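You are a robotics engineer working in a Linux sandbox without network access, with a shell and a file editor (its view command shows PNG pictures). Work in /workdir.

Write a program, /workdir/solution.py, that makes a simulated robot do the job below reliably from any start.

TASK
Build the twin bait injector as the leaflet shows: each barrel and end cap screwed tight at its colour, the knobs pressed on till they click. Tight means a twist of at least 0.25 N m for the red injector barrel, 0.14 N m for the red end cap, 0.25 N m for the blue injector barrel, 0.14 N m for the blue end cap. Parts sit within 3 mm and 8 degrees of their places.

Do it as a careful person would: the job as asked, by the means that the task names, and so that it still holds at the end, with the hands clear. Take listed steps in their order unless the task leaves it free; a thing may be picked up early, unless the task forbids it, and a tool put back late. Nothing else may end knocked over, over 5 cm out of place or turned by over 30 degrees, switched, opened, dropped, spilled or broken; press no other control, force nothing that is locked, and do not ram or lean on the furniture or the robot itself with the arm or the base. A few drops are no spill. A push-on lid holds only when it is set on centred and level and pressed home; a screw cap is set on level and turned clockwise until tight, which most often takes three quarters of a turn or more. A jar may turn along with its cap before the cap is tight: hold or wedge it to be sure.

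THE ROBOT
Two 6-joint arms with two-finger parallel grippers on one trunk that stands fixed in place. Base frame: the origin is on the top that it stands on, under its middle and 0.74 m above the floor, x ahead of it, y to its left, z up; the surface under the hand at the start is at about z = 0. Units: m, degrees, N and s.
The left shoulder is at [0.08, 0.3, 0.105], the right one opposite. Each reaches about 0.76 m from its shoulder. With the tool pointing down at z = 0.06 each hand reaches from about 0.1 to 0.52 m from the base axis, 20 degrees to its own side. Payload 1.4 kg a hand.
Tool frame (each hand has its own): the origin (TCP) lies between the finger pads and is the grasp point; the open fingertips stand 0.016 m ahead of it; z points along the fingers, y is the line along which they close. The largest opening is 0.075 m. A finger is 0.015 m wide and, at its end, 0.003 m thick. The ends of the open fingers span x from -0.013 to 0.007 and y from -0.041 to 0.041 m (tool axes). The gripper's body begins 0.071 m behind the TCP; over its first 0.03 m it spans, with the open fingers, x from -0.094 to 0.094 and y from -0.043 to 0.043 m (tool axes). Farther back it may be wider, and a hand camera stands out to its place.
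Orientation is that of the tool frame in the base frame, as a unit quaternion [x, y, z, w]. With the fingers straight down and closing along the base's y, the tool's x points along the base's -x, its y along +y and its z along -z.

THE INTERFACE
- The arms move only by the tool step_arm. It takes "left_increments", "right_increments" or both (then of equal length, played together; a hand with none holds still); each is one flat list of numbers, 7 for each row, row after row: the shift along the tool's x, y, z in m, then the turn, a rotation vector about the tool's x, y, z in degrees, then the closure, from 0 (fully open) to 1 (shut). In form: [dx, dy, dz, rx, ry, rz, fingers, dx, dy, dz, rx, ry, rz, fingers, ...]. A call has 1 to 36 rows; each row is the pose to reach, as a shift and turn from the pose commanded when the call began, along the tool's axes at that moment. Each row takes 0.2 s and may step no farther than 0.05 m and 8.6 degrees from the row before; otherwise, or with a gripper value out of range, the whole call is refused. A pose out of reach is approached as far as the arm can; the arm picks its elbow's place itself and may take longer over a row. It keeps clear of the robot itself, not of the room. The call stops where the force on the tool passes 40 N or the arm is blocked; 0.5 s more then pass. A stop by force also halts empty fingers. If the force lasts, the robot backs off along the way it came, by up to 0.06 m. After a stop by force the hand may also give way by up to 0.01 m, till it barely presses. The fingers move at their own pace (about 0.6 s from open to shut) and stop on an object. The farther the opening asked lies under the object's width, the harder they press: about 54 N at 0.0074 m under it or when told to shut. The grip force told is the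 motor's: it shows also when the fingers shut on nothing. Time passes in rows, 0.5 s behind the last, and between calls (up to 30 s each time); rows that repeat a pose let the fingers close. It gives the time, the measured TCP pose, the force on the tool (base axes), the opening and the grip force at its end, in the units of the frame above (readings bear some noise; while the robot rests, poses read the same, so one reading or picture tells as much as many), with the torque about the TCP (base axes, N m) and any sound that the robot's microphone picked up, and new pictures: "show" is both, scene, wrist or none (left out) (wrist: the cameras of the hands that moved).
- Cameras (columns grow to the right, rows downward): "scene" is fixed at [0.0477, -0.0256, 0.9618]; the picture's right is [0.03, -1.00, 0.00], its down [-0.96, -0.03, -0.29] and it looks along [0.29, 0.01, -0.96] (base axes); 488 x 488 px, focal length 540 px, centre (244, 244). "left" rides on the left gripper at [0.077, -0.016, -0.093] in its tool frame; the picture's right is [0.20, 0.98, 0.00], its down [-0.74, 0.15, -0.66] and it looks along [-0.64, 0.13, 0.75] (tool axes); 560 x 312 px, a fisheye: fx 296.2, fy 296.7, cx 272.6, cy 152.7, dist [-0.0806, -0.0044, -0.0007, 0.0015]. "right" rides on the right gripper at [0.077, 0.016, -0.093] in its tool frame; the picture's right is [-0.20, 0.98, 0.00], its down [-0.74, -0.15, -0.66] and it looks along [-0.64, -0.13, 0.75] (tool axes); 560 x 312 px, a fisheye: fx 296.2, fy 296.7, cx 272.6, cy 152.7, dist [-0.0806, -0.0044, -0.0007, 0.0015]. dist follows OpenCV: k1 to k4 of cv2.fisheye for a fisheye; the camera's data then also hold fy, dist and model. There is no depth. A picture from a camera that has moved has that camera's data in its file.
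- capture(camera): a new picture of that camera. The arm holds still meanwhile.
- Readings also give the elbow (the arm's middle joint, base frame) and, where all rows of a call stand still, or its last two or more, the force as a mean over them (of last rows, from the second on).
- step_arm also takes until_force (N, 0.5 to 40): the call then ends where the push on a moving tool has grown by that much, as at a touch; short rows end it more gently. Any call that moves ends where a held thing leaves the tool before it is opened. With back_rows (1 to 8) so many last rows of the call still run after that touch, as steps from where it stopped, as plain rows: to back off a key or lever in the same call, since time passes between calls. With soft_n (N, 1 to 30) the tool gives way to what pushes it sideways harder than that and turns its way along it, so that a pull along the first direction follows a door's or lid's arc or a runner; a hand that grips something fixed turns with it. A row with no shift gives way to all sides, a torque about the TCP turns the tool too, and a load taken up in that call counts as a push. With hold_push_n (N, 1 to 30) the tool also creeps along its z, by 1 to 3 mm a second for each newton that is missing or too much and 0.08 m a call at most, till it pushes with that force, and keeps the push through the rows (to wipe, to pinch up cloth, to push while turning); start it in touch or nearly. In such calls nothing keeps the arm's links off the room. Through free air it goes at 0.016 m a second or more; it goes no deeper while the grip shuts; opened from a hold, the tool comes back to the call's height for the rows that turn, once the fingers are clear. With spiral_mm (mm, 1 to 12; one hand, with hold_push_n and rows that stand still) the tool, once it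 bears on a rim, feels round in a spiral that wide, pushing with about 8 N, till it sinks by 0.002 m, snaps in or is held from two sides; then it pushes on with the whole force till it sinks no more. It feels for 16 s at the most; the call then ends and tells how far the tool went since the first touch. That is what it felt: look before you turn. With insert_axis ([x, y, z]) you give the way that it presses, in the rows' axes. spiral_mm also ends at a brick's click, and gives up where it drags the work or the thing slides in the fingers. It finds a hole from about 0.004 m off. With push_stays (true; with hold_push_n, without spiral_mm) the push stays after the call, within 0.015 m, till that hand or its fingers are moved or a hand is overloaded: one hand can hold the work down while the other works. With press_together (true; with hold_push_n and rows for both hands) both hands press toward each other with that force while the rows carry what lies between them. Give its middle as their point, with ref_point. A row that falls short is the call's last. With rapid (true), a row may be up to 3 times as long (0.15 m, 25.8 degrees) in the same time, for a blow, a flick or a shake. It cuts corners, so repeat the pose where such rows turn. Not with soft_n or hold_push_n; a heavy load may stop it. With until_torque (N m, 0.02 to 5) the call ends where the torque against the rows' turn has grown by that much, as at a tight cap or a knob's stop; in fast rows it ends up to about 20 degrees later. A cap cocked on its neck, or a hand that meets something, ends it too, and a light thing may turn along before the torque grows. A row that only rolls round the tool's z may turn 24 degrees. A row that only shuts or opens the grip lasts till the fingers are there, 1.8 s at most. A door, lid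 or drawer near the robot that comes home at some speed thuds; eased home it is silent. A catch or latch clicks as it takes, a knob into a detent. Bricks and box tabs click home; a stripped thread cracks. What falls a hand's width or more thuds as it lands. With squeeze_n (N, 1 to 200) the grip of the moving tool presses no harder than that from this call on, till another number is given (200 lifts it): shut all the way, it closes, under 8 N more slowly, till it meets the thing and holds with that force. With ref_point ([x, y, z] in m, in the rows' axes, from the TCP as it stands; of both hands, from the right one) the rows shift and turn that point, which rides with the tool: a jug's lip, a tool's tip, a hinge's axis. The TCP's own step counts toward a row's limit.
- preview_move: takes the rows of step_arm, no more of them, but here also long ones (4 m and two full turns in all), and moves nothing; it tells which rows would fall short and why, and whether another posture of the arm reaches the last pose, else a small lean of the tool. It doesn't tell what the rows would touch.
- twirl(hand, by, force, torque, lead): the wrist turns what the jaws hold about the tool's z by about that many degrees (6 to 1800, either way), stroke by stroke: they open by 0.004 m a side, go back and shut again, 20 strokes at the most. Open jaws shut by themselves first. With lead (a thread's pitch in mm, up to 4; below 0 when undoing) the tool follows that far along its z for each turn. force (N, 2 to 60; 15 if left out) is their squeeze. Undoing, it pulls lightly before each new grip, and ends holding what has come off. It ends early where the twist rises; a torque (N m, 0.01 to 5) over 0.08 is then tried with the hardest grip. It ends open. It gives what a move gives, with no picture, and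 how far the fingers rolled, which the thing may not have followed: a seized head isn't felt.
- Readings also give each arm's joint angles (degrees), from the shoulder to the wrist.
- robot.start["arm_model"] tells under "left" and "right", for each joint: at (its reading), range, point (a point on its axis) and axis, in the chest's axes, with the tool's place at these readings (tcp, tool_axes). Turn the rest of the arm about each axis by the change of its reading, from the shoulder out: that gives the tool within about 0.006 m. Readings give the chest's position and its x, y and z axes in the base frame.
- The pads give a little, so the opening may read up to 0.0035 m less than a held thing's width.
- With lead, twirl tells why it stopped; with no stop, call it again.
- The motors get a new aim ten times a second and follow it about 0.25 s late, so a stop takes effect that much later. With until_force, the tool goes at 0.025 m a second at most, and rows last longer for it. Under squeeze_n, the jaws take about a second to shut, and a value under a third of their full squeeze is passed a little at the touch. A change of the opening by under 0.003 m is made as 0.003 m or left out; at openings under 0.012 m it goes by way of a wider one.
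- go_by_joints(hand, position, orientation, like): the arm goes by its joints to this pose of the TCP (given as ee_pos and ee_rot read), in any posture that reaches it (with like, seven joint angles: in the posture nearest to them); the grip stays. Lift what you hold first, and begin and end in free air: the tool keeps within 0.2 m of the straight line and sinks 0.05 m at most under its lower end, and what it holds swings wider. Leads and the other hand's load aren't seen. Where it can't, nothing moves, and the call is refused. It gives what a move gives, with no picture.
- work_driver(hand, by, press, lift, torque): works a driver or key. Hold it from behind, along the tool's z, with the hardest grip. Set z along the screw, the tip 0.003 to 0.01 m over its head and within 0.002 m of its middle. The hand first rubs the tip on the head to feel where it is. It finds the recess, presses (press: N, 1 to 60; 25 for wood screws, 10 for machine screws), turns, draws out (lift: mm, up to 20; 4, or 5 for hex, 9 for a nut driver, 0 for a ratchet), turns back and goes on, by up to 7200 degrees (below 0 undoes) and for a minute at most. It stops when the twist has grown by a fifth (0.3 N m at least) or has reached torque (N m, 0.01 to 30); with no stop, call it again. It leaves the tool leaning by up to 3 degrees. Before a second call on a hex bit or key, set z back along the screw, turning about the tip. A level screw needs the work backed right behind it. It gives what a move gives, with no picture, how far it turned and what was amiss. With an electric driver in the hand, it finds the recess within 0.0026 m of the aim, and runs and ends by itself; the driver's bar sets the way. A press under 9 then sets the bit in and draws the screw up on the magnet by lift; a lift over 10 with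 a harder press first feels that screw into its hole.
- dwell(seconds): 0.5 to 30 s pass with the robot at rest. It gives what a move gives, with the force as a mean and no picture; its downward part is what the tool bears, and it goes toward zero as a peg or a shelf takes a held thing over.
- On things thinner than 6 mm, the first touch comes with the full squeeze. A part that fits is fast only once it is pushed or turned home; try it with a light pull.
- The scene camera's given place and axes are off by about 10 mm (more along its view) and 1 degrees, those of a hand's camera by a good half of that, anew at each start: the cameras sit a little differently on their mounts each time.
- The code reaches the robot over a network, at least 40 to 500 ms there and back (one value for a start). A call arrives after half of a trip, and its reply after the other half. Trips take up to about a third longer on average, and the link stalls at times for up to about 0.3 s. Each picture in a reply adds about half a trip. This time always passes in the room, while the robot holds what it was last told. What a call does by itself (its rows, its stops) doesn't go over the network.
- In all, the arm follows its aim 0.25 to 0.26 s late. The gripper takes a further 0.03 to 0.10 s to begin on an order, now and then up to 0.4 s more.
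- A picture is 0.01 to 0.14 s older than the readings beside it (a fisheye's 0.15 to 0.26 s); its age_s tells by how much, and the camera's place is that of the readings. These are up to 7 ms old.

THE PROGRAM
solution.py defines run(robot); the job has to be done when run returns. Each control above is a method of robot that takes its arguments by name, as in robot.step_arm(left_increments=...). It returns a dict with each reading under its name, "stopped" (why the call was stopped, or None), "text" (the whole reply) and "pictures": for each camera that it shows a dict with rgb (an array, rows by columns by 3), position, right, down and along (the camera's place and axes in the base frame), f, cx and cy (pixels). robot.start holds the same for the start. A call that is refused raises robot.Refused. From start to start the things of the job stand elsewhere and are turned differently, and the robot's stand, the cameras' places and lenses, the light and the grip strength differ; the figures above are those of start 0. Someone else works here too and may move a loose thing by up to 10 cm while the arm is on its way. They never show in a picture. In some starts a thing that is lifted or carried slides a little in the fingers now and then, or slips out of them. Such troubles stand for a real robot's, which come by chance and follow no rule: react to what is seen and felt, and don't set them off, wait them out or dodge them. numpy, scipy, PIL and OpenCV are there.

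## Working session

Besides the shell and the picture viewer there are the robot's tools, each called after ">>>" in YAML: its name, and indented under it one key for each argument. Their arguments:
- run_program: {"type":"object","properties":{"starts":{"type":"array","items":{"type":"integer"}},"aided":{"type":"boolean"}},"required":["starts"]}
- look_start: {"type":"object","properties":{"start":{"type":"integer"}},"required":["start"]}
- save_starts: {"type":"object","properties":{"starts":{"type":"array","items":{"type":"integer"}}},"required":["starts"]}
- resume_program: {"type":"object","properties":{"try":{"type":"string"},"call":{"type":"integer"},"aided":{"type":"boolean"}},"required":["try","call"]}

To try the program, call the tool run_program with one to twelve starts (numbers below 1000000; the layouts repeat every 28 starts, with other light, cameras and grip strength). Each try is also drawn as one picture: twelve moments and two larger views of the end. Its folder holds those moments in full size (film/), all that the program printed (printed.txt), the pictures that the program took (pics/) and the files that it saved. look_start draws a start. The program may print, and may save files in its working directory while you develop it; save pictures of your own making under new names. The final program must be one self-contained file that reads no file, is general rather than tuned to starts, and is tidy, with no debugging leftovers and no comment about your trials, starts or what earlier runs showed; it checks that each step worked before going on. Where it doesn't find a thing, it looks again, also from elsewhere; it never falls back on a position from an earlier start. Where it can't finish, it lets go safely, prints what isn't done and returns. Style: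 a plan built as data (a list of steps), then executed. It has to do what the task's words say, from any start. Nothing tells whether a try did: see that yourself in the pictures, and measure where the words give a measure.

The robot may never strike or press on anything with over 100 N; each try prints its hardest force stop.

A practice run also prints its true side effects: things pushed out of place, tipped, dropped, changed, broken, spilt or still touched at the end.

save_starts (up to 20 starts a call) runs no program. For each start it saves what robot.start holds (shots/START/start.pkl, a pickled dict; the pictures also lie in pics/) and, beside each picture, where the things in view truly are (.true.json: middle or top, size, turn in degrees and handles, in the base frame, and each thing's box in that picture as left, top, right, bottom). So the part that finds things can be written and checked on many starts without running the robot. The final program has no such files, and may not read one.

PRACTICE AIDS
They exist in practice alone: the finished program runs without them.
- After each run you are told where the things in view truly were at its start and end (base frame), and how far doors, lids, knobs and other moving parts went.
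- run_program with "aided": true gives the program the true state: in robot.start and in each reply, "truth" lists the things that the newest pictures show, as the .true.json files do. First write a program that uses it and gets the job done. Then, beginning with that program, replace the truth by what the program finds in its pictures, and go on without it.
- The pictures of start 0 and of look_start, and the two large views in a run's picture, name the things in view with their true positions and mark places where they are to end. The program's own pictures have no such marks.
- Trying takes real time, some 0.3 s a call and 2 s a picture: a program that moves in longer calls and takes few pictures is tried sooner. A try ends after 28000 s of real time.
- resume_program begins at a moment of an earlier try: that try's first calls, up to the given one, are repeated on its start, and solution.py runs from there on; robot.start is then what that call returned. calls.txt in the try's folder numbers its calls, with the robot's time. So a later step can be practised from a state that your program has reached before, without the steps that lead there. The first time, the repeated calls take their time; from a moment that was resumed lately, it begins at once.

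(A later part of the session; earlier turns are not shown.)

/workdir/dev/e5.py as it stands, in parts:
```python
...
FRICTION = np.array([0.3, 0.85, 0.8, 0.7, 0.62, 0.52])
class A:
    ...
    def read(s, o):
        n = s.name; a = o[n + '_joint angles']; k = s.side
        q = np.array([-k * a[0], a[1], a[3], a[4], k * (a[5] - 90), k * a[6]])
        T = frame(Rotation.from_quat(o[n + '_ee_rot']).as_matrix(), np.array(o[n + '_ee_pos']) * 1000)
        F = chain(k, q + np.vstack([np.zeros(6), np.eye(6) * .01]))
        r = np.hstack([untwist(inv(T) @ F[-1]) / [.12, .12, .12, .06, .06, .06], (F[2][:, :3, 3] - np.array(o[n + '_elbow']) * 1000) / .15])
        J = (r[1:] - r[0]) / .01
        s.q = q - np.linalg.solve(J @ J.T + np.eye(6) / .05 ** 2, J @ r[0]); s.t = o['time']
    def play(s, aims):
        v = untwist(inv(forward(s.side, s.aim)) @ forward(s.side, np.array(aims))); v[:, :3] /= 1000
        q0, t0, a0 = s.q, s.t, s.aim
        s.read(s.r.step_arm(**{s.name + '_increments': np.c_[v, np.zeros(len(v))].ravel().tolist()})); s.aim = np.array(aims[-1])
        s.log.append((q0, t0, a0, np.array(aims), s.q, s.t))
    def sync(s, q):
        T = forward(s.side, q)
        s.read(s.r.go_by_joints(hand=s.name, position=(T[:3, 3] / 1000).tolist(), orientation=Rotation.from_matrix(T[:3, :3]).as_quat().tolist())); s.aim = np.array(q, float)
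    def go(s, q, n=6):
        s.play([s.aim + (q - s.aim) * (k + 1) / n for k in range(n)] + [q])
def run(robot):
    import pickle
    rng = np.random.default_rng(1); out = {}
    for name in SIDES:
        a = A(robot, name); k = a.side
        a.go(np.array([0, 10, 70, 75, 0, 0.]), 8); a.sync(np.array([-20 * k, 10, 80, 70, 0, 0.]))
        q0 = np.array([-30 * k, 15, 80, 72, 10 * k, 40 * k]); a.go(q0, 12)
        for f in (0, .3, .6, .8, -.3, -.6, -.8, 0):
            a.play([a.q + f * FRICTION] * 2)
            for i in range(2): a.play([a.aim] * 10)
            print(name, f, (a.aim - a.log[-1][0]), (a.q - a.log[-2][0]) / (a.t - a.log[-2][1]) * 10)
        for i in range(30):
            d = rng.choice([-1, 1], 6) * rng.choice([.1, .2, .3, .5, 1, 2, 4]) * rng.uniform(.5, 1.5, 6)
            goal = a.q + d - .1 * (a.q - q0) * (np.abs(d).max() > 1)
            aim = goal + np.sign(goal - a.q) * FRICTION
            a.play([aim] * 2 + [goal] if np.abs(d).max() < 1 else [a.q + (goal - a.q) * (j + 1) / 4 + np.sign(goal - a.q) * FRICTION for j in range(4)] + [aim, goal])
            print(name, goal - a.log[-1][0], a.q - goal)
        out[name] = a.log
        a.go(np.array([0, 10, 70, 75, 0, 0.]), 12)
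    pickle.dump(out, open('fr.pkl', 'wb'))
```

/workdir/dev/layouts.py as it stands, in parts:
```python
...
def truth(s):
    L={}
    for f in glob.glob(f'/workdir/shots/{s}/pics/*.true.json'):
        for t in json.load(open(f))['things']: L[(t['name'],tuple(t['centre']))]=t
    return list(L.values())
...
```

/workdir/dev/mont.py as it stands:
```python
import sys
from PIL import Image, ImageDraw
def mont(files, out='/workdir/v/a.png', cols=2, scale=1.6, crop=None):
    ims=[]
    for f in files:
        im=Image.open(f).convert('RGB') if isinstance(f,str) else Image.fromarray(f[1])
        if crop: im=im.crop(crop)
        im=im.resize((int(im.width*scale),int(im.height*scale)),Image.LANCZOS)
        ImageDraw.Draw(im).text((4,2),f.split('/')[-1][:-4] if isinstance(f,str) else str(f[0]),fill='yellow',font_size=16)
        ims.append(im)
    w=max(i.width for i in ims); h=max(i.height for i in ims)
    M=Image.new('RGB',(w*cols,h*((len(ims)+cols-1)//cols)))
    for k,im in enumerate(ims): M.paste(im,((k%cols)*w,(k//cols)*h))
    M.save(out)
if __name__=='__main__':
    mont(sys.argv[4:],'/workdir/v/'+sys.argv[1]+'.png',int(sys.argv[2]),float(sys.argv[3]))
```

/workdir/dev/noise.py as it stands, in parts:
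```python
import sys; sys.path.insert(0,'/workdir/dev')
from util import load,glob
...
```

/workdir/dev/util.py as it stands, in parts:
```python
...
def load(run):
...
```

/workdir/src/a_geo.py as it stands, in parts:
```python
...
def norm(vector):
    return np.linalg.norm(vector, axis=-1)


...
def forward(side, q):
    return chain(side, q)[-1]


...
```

```bash
cd /workdir && python3 - <<'E'
s=open('dev/e5.py').read().split('def run')[0]
s+='''def run(robot):
    import pickle
    rng = np.random.default_rng(1); out = {}; f = open('out.txt', 'w')
    for name in ['left']:
        a = A(robot, name); k = a.side
        a.go(np.array([0, 10, 70, 75, 0, 0.]), 8); a.sync(np.array([-20 * k, 10, 80, 70, 0, 0.]))
        q0 = np.array([-30 * k, 15, 80, 72, 10 * k, 40 * k]); a.go(q0, 12)
        def report(tag, E):
            E = np.array(E); P = forward(k, q0 + E)[:, :3, 3] - forward(k, q0)[:3, 3]
            print(tag, E.mean(0), E.std(0), P.std(0), file=f, flush=True)
        sg = np.array([1, 1, 1, 1, 1, 1.])
        for amp, per, n in [(1.5, 1, 16), (2.2, 1, 16), (3, 1, 16), (1.5, 2, 20), (2.2, 2, 20), (2.2, 1, 30)]:
            E = []
            for i in range(8):
                goal = q0 + rng.normal(0, .4, 6)
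                a.play([goal + sg * FRICTION * amp * (-1) ** (j // per) * min(1, (n - j) / n * 1.3 + .25) for j in range(n)] + [goal]); E.append(a.q - goal)
            report((amp, per, n), E)
        for back, n, hold in [(1.0, 4, 1), (1.0, 4, 6), (2.0, 4, 6), (1.0, 10, 3)]:
            E = []
            for i in range(8):
                goal = q0 + rng.normal(0, .3, 6)
                a.play([goal - back - FRICTION] * 3 + [goal + FRICTION - back * (1 - j / n) for j in range(n + 1)] + [goal + FRICTION] * hold); E.append(a.q - goal)
            report((back, n, hold), E)
        a.go(np.array([0, 10, 70, 75, 0, 0.]), 12)
'''
open('dev/e6.py','w').write(s)
E
cat src/a_geo.py dev/e6.py > solution.py
```

```text
(no output)
```

>>> run_program:
  starts: [5]
  aided: true

```text
start 5: the program crashed; ended at 40 s after 12 calls; force stops 0; side effects: none; picture: runs/009_start5/film.png
truly, at the start (base frame, m): blending block middle [0.39, 0.124, 0.024], turned -84.0 degrees; nozzle insert middle [0.401, 0.348, 0.021], turned 122.0 degrees; seal ring middle [0.303, 0.361, 0.023], turned -87.0 degrees; plunger rod middle [0.429, 0.291, 0.067], turned -87.0 degrees; barrel brace middle [0.248, 0.321, 0.024], turned -87.0 degrees; nozzle insert middle [0.348, -0.183, 0.022], turned 177.0 degrees; seal ring middle [0.281, -0.194, 0.023], turned -97.0 degrees; plunger rod middle [0.412, -0.133, 0.067], turned -97.0 degrees; link bar middle [0.229, -0.149, 0.024], turned -97.0 degrees; red injector barrel middle [0.411, 0.43, 0.023], turned 42.0 degrees; red end cap middle [0.364, 0.364, 0.02], turned -87.0 degrees; push knob middle [0.293, 0.19, 0.012], turned 122.0 degrees; blue injector barrel middle [0.403, -0.208, 0.055], turned -97.0 degrees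; blue end cap middle [0.347, -0.264, 0.008], turned -11.0 degrees; push knob middle [0.347, -0.044, 0.011], turned -76.0 degrees; injector parts board middle [0.34, 0.325, 0.012], turned -87.0 degrees
truly, at the end (base frame, m): blending block middle [0.39, 0.124, 0.024], turned -84.0 degrees; nozzle insert middle [0.401, 0.348, 0.021], turned 122.0 degrees; seal ring middle [0.303, 0.361, 0.023], turned -87.0 degrees; plunger rod middle [0.429, 0.291, 0.067], turned -87.0 degrees; barrel brace middle [0.248, 0.321, 0.024], turned -87.0 degrees; nozzle insert middle [0.348, -0.183, 0.022], turned 177.0 degrees; seal ring middle [0.281, -0.194, 0.023], turned -97.0 degrees; plunger rod middle [0.412, -0.133, 0.067], turned -97.0 degrees; link bar middle [0.229, -0.149, 0.024], turned -97.0 degrees; red injector barrel middle [0.411, 0.43, 0.023], turned 42.0 degrees; red end cap middle [0.364, 0.364, 0.02], turned -87.0 degrees; push knob middle [0.293, 0.19, 0.012], turned 122.0 degrees; blue injector barrel middle [0.403, -0.208, 0.055], turned -97.0 degrees; blue end cap middle [0.347, -0.264, 0.008], turned -11.0 degrees; push knob middle [0.347, -0.044, 0.011], turned -76.0 degrees; injector parts board middle [0.32, -0.16, 0.012], turned -97.0 degrees
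Traceback (most recent call last):
  File "solution.py", line 201, in run
    a.play([goal + sg * FRICTION * amp * (-1) ** (j // per) * min(1, (n - j) / n * 1.3 + .25) for j in range(n)] + [goal]); E.append(a.q - goal)
    ~~~~~~^^^^^^^^^^^^^^^^^^^^^^^^^^^^^^^^^^^^^^^^^^^^^^^^^^^^^^^^^^^^^^^^^^^^^^^^^^^^^^^^^^^^^^^^^^^^^^^^^^^^^^^^^^^^^^^^
  File "solution.py", line 179, in play
    s.read(s.r.step_arm(**{s.name + '_increments': np.c_[v, np.zeros(len(v))].ravel().tolist()})); s.aim = np.array(aims[-1])
           ~~~~~~~~~~~~^^^^^^^^^^^^^^^^^^^^^^^^^^^^^^^^^^^^^^^^^^^^^^^^^^^^^^^^^^^^^^^^^^^^^^^^^
Refused: row 2 steps farther than a row can; nothing moved
```

```bash
cd /workdir && cat runs/009_*/out.txt
```

```text
(1.5, 1, 16) [ 0.08  0.2  -0.   -0.01 -0.14 -0.02] [0.16 0.3  0.13 0.28 0.18 0.15] [0.78 1.09 1.75]
```

```bash
cd /workdir && sed -i 's/sg = np.array(\[1, 1, 1, 1, 1, 1.\])/sg = np.array([1, 1, -1, 1, 1, 1.])/; s/\[(1.5, 1, 16), (2.2, 1, 16), (3, 1, 16), (1.5, 2, 20), (2.2, 2, 20), (2.2, 1, 30)\]/[(2.2, 1, 16), (3, 1, 16), (1.5, 2, 20), (2.2, 2, 20), (2.2, 1, 34)]/' dev/e6.py && cat src/a_geo.py dev/e6.py > solution.py
```

```text
(no output)
```

>>> run_program:
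  starts: [5]
  aided: true

```text
start 5: the program crashed; ended at 216 s after 46 calls; force stops 0; side effects: none; picture: runs/010_start5/film.png
truly, at the start (base frame, m): blending block middle [0.39, 0.124, 0.024], turned -84.0 degrees; nozzle insert middle [0.401, 0.348, 0.021], turned 122.0 degrees; seal ring middle [0.303, 0.361, 0.023], turned -87.0 degrees; plunger rod middle [0.429, 0.291, 0.067], turned -87.0 degrees; barrel brace middle [0.248, 0.321, 0.024], turned -87.0 degrees; nozzle insert middle [0.348, -0.183, 0.022], turned 177.0 degrees; seal ring middle [0.281, -0.194, 0.023], turned -97.0 degrees; plunger rod middle [0.412, -0.133, 0.067], turned -97.0 degrees; link bar middle [0.229, -0.149, 0.024], turned -97.0 degrees; red injector barrel middle [0.411, 0.43, 0.023], turned 42.0 degrees; red end cap middle [0.364, 0.364, 0.02], turned -87.0 degrees; push knob middle [0.293, 0.19, 0.012], turned 122.0 degrees; blue injector barrel middle [0.403, -0.208, 0.055], turned -97.0 degrees; blue end cap middle [0.347, -0.264, 0.008], turned -11.0 degrees; push knob middle [0.347, -0.044, 0.011], turned -76.0 degrees; injector parts board middle [0.34, 0.325, 0.012], turned -87.0 degrees
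truly, at the end (base frame, m): blending block middle [0.39, 0.124, 0.024], turned -84.0 degrees; nozzle insert middle [0.401, 0.348, 0.021], turned 122.0 degrees; seal ring middle [0.303, 0.361, 0.023], turned -87.0 degrees; plunger rod middle [0.429, 0.291, 0.067], turned -87.0 degrees; barrel brace middle [0.248, 0.321, 0.024], turned -87.0 degrees; nozzle insert middle [0.348, -0.183, 0.022], turned 177.0 degrees; seal ring middle [0.281, -0.194, 0.023], turned -97.0 degrees; plunger rod middle [0.412, -0.133, 0.067], turned -97.0 degrees; link bar middle [0.229, -0.149, 0.024], turned -97.0 degrees; red injector barrel middle [0.411, 0.43, 0.023], turned 42.0 degrees; red end cap middle [0.364, 0.364, 0.02], turned -87.0 degrees; push knob middle [0.293, 0.19, 0.012], turned 122.0 degrees; blue injector barrel middle [0.403, -0.208, 0.055], turned -97.0 degrees; blue end cap middle [0.347, -0.264, 0.008], turned -11.0 degrees; push knob middle [0.347, -0.044, 0.011], turned -76.0 degrees; injector parts board middle [0.32, -0.16, 0.012], turned -97.0 degrees
Traceback (most recent call last):
  File "solution.py", line 207, in run
    a.play([goal - back - FRICTION] * 3 + [goal + FRICTION - back * (1 - j / n) for j in range(n + 1)] + [goal + FRICTION] * hold); E.append(a.q - goal)
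    ~~~~~~^^^^^^^^^^^^^^^^^^^^^^^^^^^^^^^^^^^^^^^^^^^^^^^^^^^^^^^^^^^^^^^^^^^^^^^^^^^^^^^^^^^^^^^^^^^^^^^^^^^^^^^^^^^^^^^^^^^^^^^^
  File "solution.py", line 179, in play
    s.read(s.r.step_arm(**{s.name + '_increments': np.c_[v, np.zeros(len(v))].ravel().tolist()})); s.aim = np.array(aims[-1])
           ~~~~~~~~~~~~^^^^^^^^^^^^^^^^^^^^^^^^^^^^^^^^^^^^^^^^^^^^^^^^^^^^^^^^^^^^^^^^^^^^^^^^^
Refused: row 1 steps farther than a row can; nothing moved
```

```bash
cd /workdir && cat runs/010_*/out.txt
```

```text
(2.2, 1, 16) [ 0.09  0.26  0.11 -0.04 -0.08 -0.01] [0.11 0.25 0.17 0.23 0.15 0.09] [0.84 0.79 1.69]
(3, 1, 16) [ 0.05  0.16  0.11  0.09 -0.   -0.08] [0.12 0.21 0.26 0.15 0.11 0.09] [0.96 0.48 1.25]
(1.5, 2, 20) [ 0.09  0.14  0.24 -0.03 -0.01 -0.06] [0.08 0.11 0.18 0.12 0.11 0.08] [0.32 0.51 0.91]
(2.2, 2, 20) [-0.08  0.19  0.05  0.13  0.02  0.06] [0.1  0.17 0.1  0.11 0.03 0.1 ] [0.4  0.53 0.95]
(2.2, 1, 34) [-0.02  0.1   0.12  0.03  0.06  0.02] [0.11 0.23 0.08 0.1  0.14 0.15] [0.56 0.81 1.21]
```

```bash
cd /workdir && python3 - <<'E'
s=open('dev/e5.py').read().split('def run')[0]
s+='''def run(robot):
    import pickle
    rng = np.random.default_rng(1); out = {}; f = open('out.txt', 'w')
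    for name in ['left']:
        a = A(robot, name); k = a.side
        a.go(np.array([0, 10, 70, 75, 0, 0.]), 8); a.sync(np.array([-20 * k, 10, 80, 70, 0, 0.]))
        q0 = np.array([-30 * k, 15, 80, 72, 10 * k, 40 * k]); a.go(q0, 12)
        def report(tag, E):
            E = np.array(E); P = forward(k, q0 + E)[:, :3, 3] - forward(k, q0)[:3, 3]
            print(tag, E.mean(0), E.std(0), P.std(0), file=f, flush=True)
        sg = np.array([1, 1, -1, 1, 1, 1.]); F = FRICTION * sg
        for back, n, hold in [(0.7, 3, 1), (0.7, 3, 6), (1.5, 4, 6), (0.7, 10, 3)]:
            E = []
            for i in range(9):
                goal = q0 + rng.normal(0, .3, 6)
                a.play([goal] + [goal - back * sg - F] * 3 + [goal + F - back * sg * (1 - j / n) for j in range(n + 1)] + [goal + F] * hold); E.append(a.q - goal)
            report((back, n, hold), E)
        # step response
        for d in (1.0, -1.0, 0.4, 0.4, -2):
            q = a.q.copy(); a.play([q + d * sg + np.sign(d) * F]); t = a.t
            print('step', d, (a.q - q) * sg - d, file=f)
            for i in range(4):
                a.read(robot.dwell(seconds=.5 * 2 ** i)); print('   %.1f' % (a.t - t), (a.q - q) * sg - d, file=f, flush=True)
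        # integral servo
        for gain in (0.5, 0.9):
          for i in range(4):
            goal = q0 + rng.normal(0, 1, 6); aim = goal + np.sign(goal - a.q) * FRICTION; L = []
            a.play([(a.aim + aim) / 2, aim, aim, aim])
            for j in range(7):
                L.append(norm((forward(k, a.q) - forward(k, goal))[:2, 3]))
                e = goal - a.q; aim = a.aim + gain * e
                wrong = (np.abs(e) > .08) & ((aim - a.q) * np.sign(e) < .8 * FRICTION)
                aim = np.where(wrong, a.q + np.sign(e) * .8 * FRICTION + gain * e, aim)
                a.play([aim] * 2)
            print('servo', gain, np.array(L), a.q - goal, file=f, flush=True)
        a.go(np.array([0, 10, 70, 75, 0, 0.]), 12)
'''
open('dev/e6.py','w').write(s)
E
cat src/a_geo.py dev/e6.py > solution.py
```

```text
(no output)
```

>>> run_program:
  starts: [5]
  aided: true

```text
start 5: the program ran to its end; ended at 262 s after 129 calls; force stops 0; side effects: none; picture: runs/011_start5/film.png
truly, at the start (base frame, m): blending block middle [0.39, 0.124, 0.024], turned -84.0 degrees; nozzle insert middle [0.401, 0.348, 0.021], turned 122.0 degrees; seal ring middle [0.303, 0.361, 0.023], turned -87.0 degrees; plunger rod middle [0.429, 0.291, 0.067], turned -87.0 degrees; barrel brace middle [0.248, 0.321, 0.024], turned -87.0 degrees; nozzle insert middle [0.348, -0.183, 0.022], turned 177.0 degrees; seal ring middle [0.281, -0.194, 0.023], turned -97.0 degrees; plunger rod middle [0.412, -0.133, 0.067], turned -97.0 degrees; link bar middle [0.229, -0.149, 0.024], turned -97.0 degrees; red injector barrel middle [0.411, 0.43, 0.023], turned 42.0 degrees; red end cap middle [0.364, 0.364, 0.02], turned -87.0 degrees; push knob middle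 [0.293, 0.19, 0.012], turned 122.0 degrees; blue injector barrel middle [0.403, -0.208, 0.055], turned -97.0 degrees; blue end cap middle [0.347, -0.264, 0.008], turned -11.0 degrees; push knob middle [0.347, -0.044, 0.011], turned -76.0 degrees; injector parts board middle [0.34, 0.325, 0.012], turned -87.0 degrees
truly, at the end (base frame, m): blending block middle [0.39, 0.124, 0.024], turned -84.0 degrees; nozzle insert middle [0.401, 0.348, 0.021], turned 122.0 degrees; seal ring middle [0.303, 0.361, 0.023], turned -87.0 degrees; plunger rod middle [0.429, 0.291, 0.067], turned -87.0 degrees; barrel brace middle [0.248, 0.321, 0.024], turned -87.0 degrees; nozzle insert middle [0.348, -0.183, 0.022], turned 177.0 degrees; seal ring middle [0.281, -0.194, 0.023], turned -97.0 degrees; plunger rod middle [0.412, -0.133, 0.067], turned -97.0 degrees; link bar middle [0.229, -0.149, 0.024], turned -97.0 degrees; red injector barrel middle [0.411, 0.43, 0.023], turned 42.0 degrees; red end cap middle [0.364, 0.364, 0.02], turned -87.0 degrees; push knob middle [0.293, 0.19, 0.012], turned 122.0 degrees; blue injector barrel middle [0.403, -0.208, 0.055], turned -97.0 degrees; blue end cap middle [0.347, -0.264, 0.008], turned -11.0 degrees; push knob middle [0.347, -0.044, 0.011], turned -76.0 degrees; injector parts board middle [0.32, -0.16, 0.012], turned -97.0 degrees
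```

```bash
cd /workdir && cat runs/011_*/out.txt
```

```text
(0.7, 3, 1) [-0.07 -0.07  0.24 -0.07 -0.   -0.08] [0.07 0.15 0.21 0.15 0.11 0.2 ] [0.47 0.43 0.39]
(0.7, 3, 6) [-0.03 -0.17  0.32 -0.16 -0.01 -0.07] [0.11 0.12 0.33 0.24 0.1  0.2 ] [0.42 0.6  0.96]
(1.5, 4, 6) [-0.02 -0.1   0.36 -0.15 -0.11 -0.1 ] [0.13 0.13 0.32 0.27 0.13 0.13] [0.7  0.52 0.84]
(0.7, 10, 3) [-0.05 -0.04  0.3  -0.15  0.05 -0.02] [0.07 0.1  0.22 0.2  0.08 0.11] [0.31 0.56 0.72]
step 1.0 [-0.02 -0.45 -0.4  -0.42 -0.16 -0.19]
   1.1 [-0.02 -0.01 -0.12  0.14 -0.18  0.06]
   2.8 [-0.01 -0.02 -0.1   0.12 -0.14  0.05]
   5.4 [ 0.02 -0.01 -0.06  0.11 -0.18  0.08]
   10.1 [ 0.09  0.04  0.05  0.1  -0.18  0.06]
step -1.0 [ 0.21  0.72 -0.16  0.24  0.09  0.27]
   1.1 [ 0.1   0.36 -0.21 -0.02 -0.28  0.05]
   2.8 [ 0.1   0.34 -0.24 -0.04 -0.28  0.05]
   5.4 [ 0.08  0.34 -0.26 -0.03 -0.29  0.06]
   10.1 [ 0.02  0.23 -0.45 -0.14 -0.28  0.03]
step 0.4 [-0.06 -0.28 -0.38 -0.39 -0.08 -0.3 ]
   1.1 [ 0.04 -0.24 -0.33 -0.34 -0.1  -0.29]
   2.8 [ 0.06 -0.21 -0.31 -0.24 -0.12 -0.18]
   5.4 [ 0.06 -0.13 -0.23 -0.18 -0.05 -0.18]
   10.1 [ 0.07 -0.09 -0.16 -0.16 -0.03 -0.13]
step 0.4 [ 0.1  -0.42 -0.46 -0.44 -0.4  -0.37]
   1.2 [ 0.05  0.17 -0.17  0.05  0.02  0.04]
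   2.9 [ 0.04  0.27 -0.08  0.09  0.03  0.04]
   5.5 [ 0.06  0.27 -0.05  0.09  0.02  0.09]
   10.2 [0.07 0.29 0.03 0.11 0.05 0.13]
step -2 [-0.31  0.66 -0.56  0.24  0.5   0.82]
   1.2 [-0.46  0.21 -0.67 -0.45  0.07  0.44]
   2.8 [-0.46  0.21 -0.68 -0.44  0.07  0.44]
   5.5 [-0.48  0.19 -0.71 -0.44  0.06  0.45]
   10.1 [-0.49  0.17 -0.75 -0.46  0.    0.41]
servo 0.5 [1.55 1.01 0.72 0.67 1.1  1.15 1.18] [-0.07 -0.08  0.27 -0.05 -0.02 -0.14]
servo 0.5 [2.02 1.31 0.37 0.98 0.39 1.06 1.42] [-0.05  0.02 -0.07 -0.1   0.16 -0.01]
servo 0.5 [0.57 1.82 1.73 1.45 1.17 0.44 1.06] [ 0.    0.05 -0.06  0.    0.01 -0.01]
servo 0.5 [1.89 0.71 0.52 0.4  0.59 0.26 0.56] [ 0.07  0.04  0.07  0.   -0.02  0.02]
servo 0.9 [0.86 0.94 0.83 0.69 0.63 0.99 0.77] [ 0.    0.24  0.01  0.21 -0.07 -0.06]
servo 0.9 [0.44 0.22 0.19 0.22 0.63 0.69 0.61] [-0.02  0.06  0.02  0.12 -0.14 -0.04]
servo 0.9 [1.56 1.49 1.27 1.28 0.63 0.72 0.56] [ 0.03  0.03  0.03  0.08 -0.03 -0.18]
servo 0.9 [1.41 0.61 0.52 0.4  0.58 0.54 0.88] [0.06 0.08 0.13 0.03 0.16 0.01]
```

```bash
cd /workdir
python3 - <<'E'
import sys; sys.path.insert(0,'dev')
from mont import mont; import pickle,numpy as np
L=[]
for s in range(27):
    d=pickle.load(open(f'shots/{s}/start.pkl','rb')); h='left' if s%2 else 'right'
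    L.append((f'{s}{h[0]}',d['pictures'][h]['rgb']))
mont(L[:24],cols=4,scale=0.85)
E
```

```text
(no output)
```

View /workdir/v/a.png

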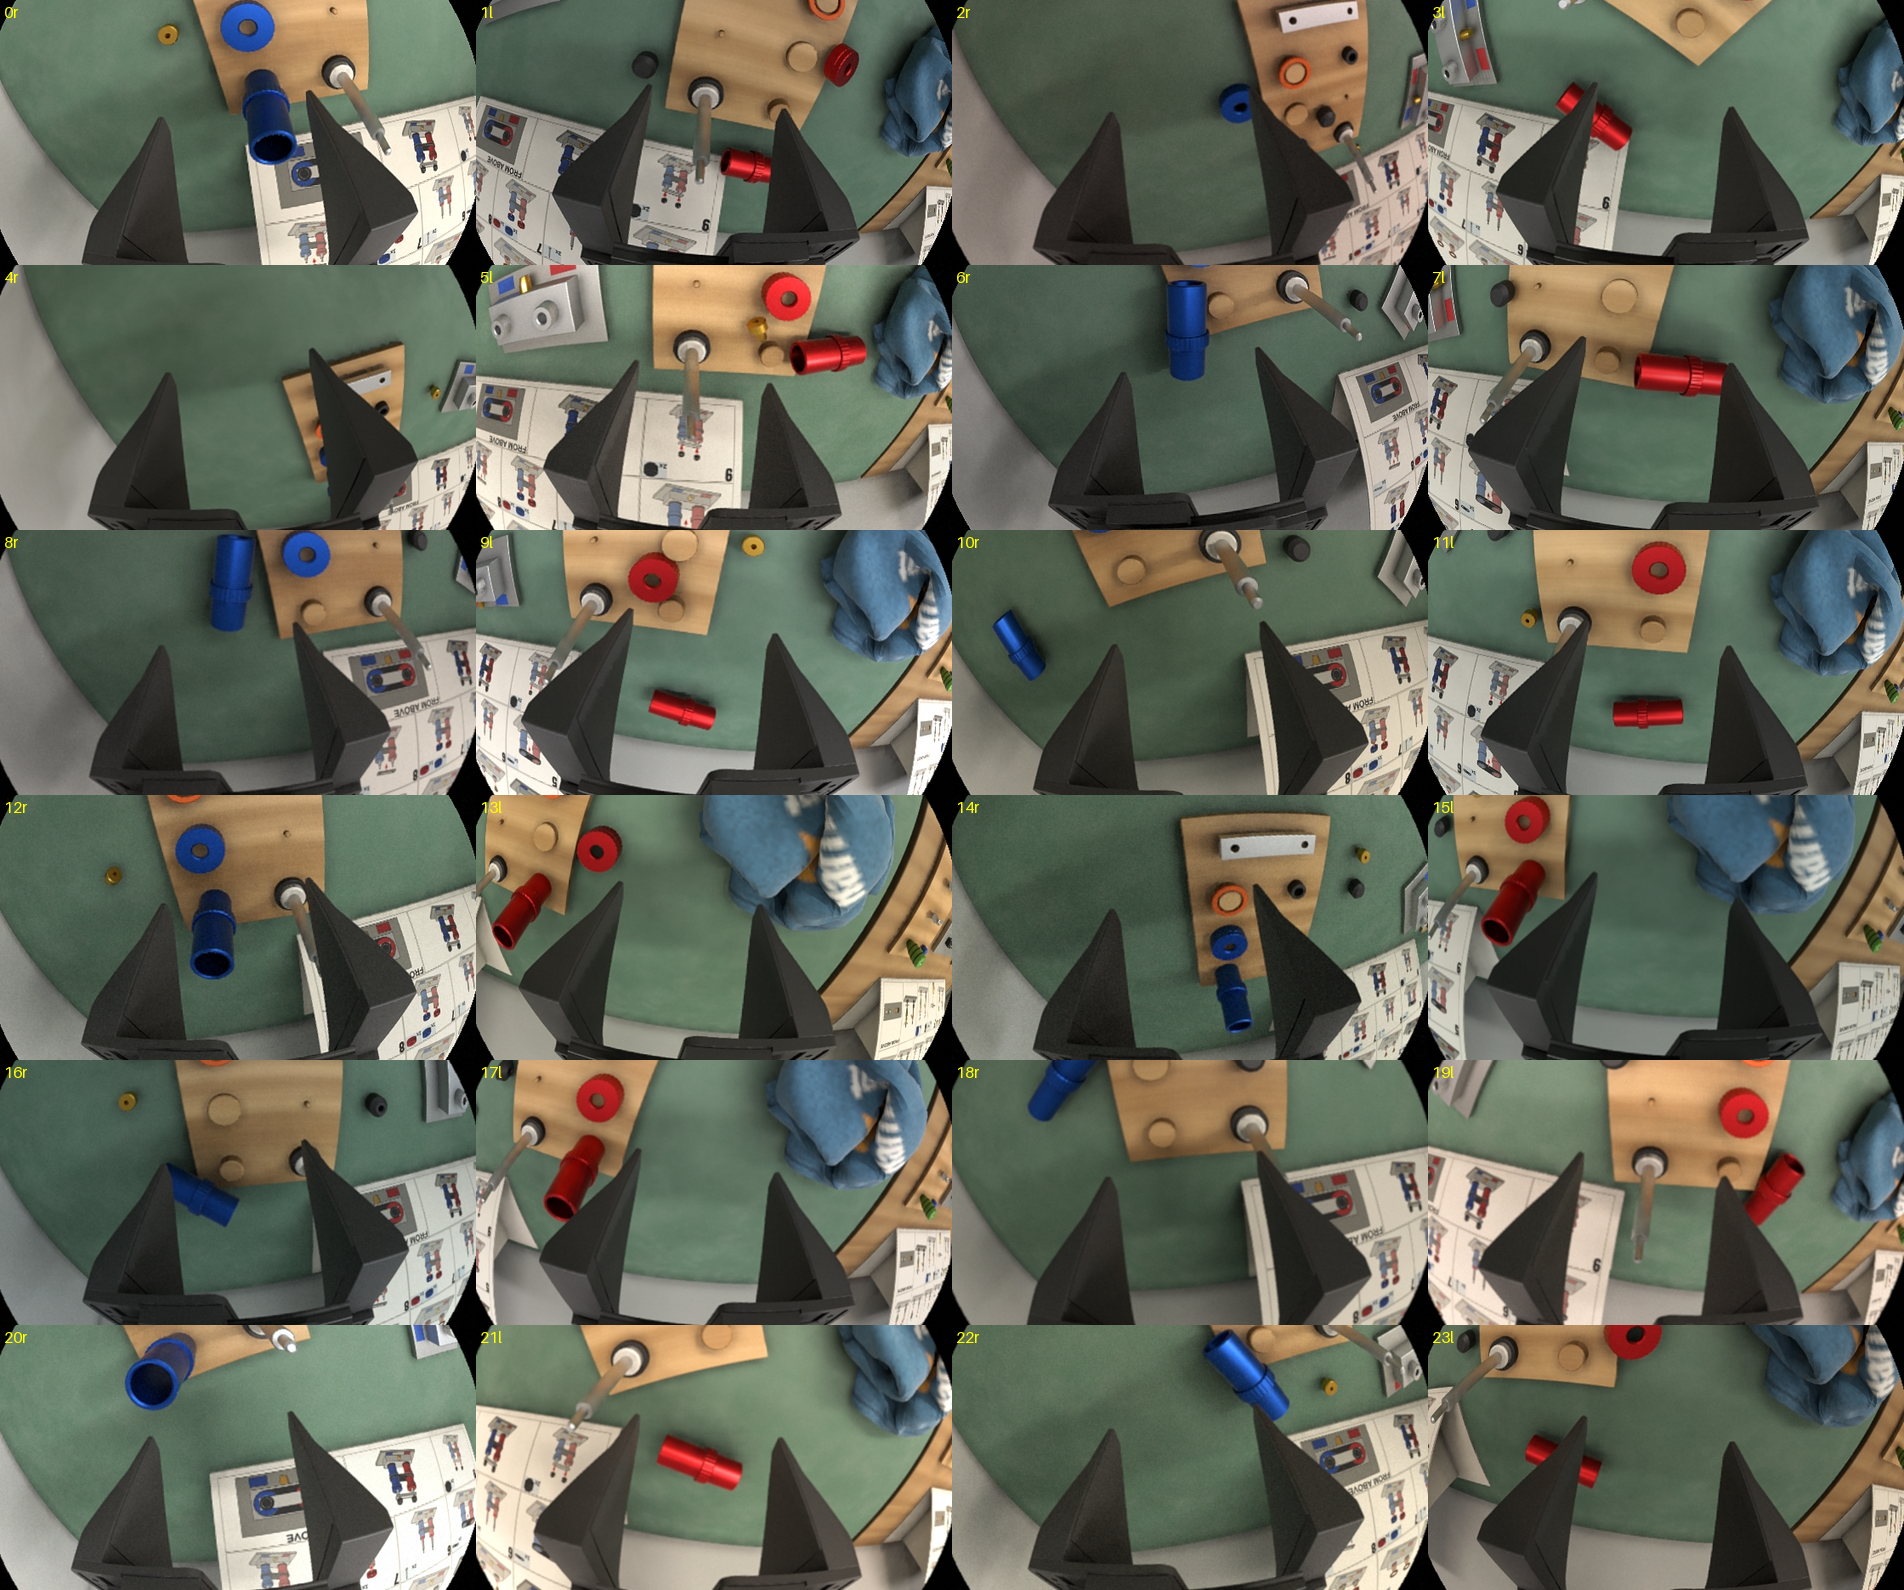

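```bash
cd /workdir && cat > /tmp/t.py <<'E'
import sys; sys.path.insert(0,'/workdir/dev')
from layouts import *
import collections
D=collections.defaultdict(list)
for s in range(27):
    L=truth(s)
    for b in L:
        if 'board' not in b['name']: continue
        a=np.radians(b['yaw']);R=np.array([[np.cos(a),-np.sin(a)],[np.sin(a),np.cos(a)]]); side='L' if b['centre'][1]>0 else 'R'
        D[side,'board'].append([b['size'][0]*1000,b['size'][1]*1000,b['size'][2]*1000])
        for t in L:
            if 'size' in t and t is not b and abs((t['yaw']-b['yaw']+180)%360-180)<1.5 and t['tilt']<3:
                p=R.T@(np.array(t['centre'][:2])-b['centre'][:2])*1000
                if abs(p[0])<75 and abs(p[1])<117: D[side,t['name']].append([*p,t['foot_top_z'][0]*1000])
for k,v in sorted(D.items()): v=np.array(v); print(k,len(v),np.median(v,0).round(1),v.mean(0).round(1),v.std(0).round(1))
T=collections.defaultdict(list)
for s in range(27):
    for t in truth(s):
        if 'size' in t and t['tilt']>3: T[t['name'].replace('red ','').replace('blue ','')].append((t['tilt'],int(t['centre'][2]*1000),s))
for k,v in T.items(): print(k,sorted(v))
E
python3 /tmp/t.py
```

```text
('L', 'barrel brace') 15 [ -0. -92.  20.] [ -0.2 -92.   20. ] [0.4 0.1 0. ]
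('L', 'board') 16 [150. 235.  24.] [150. 235.  24.] [0. 0. 0.]
('L', 'nozzle insert') 2 [ 37.8 -35.1  13. ] [ 37.8 -35.1  13. ] [0.2 0.1 0. ]
('L', 'plunger rod') 16 [38. 88. 12.] [38.2 88.  12. ] [0.4 0.4 0. ]
('L', 'push knob') 1 [38. 26. 12.] [38. 26. 12.] [0. 0. 0.]
('L', 'red end cap') 8 [-37.8  26.3  12. ] [-37.7  26.2  12. ] [0.5 0.4 0. ]
('L', 'red injector barrel') 3 [-38.1  88.5  12. ] [-38.1  88.4  12. ] [0.1 0.3 0. ]
('L', 'seal ring') 16 [-38. -35.  21.] [-38.  -34.8  21. ] [0.2 0.2 0. ]
('R', 'blue end cap') 2 [38.4 25.4 12. ] [38.4 25.4 12. ] [0.2 0.4 0. ]
('R', 'blue injector barrel') 1 [38.6 87.4 12. ] [38.6 87.4 12. ] [0. 0. 0.]
('R', 'board') 7 [150. 235.  24.] [150. 235.  24.] [0. 0. 0.]
('R', 'link bar') 7 [ -0.1 -92.   20. ] [ -0.2 -92.1  20. ] [0.5 0.4 0. ]
('R', 'plunger rod') 7 [-37.5  87.8  12. ] [-37.6  87.9  12. ] [0.5 0.3 0. ]
('R', 'push knob') 1 [-37.9  26.2  12. ] [-37.9  26.2  12. ] [0. 0. 0.]
('R', 'seal ring') 7 [ 38.2 -35.5  21. ] [ 38.2 -35.4  21. ] [0.4 0.4 0. ]
injector barrel [(80, 23, 5), (80, 23, 7), (92, 31, 12), (94, 19, 0), (94, 19, 1), (94, 19, 1), (94, 19, 3), (94, 19, 3), (94, 19, 4), (94, 19, 6), (94, 19, 8), (94, 19, 9), (94, 19, 9), (94, 19, 10), (94, 19, 11), (94, 19, 14), (94, 19, 15), (94, 19, 17), (94, 19, 18), (94, 19, 19), (94, 19, 19), (94, 19, 20), (94, 19, 21), (94, 19, 21), (94, 19, 22), (94, 19, 23), (94, 19, 23), (94, 19, 25), (94, 19, 25), (94, 19, 26), (94, 31, 6), (94, 31, 22), (96, 20, 18), (96, 31, 24), (110, 30, 16), (110, 30, 26)]
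push knob [(51, 12, 25), (81, 12, 0), (81, 12, 7), (81, 12, 23), (90, 12, 2), (90, 12, 5), (90, 12, 13), (90, 12, 17), (90, 12, 24), (180, 11, 5), (180, 11, 6), (180, 11, 13), (180, 11, 16), (180, 11, 25), (180, 11, 26)]
end cap [(22, 15, 24), (25, 16, 12), (25, 16, 21), (27, 16, 23), (31, 18, 1)]
nozzle insert [(67, 8, 13), (67, 8, 25), (68, 8, 12), (68, 8, 12), (68, 8, 15), (68, 8, 17), (68, 20, 20), (90, 21, 5), (180, 10, 2), (180, 10, 3), (180, 10, 3), (180, 10, 8), (180, 10, 19)]
```

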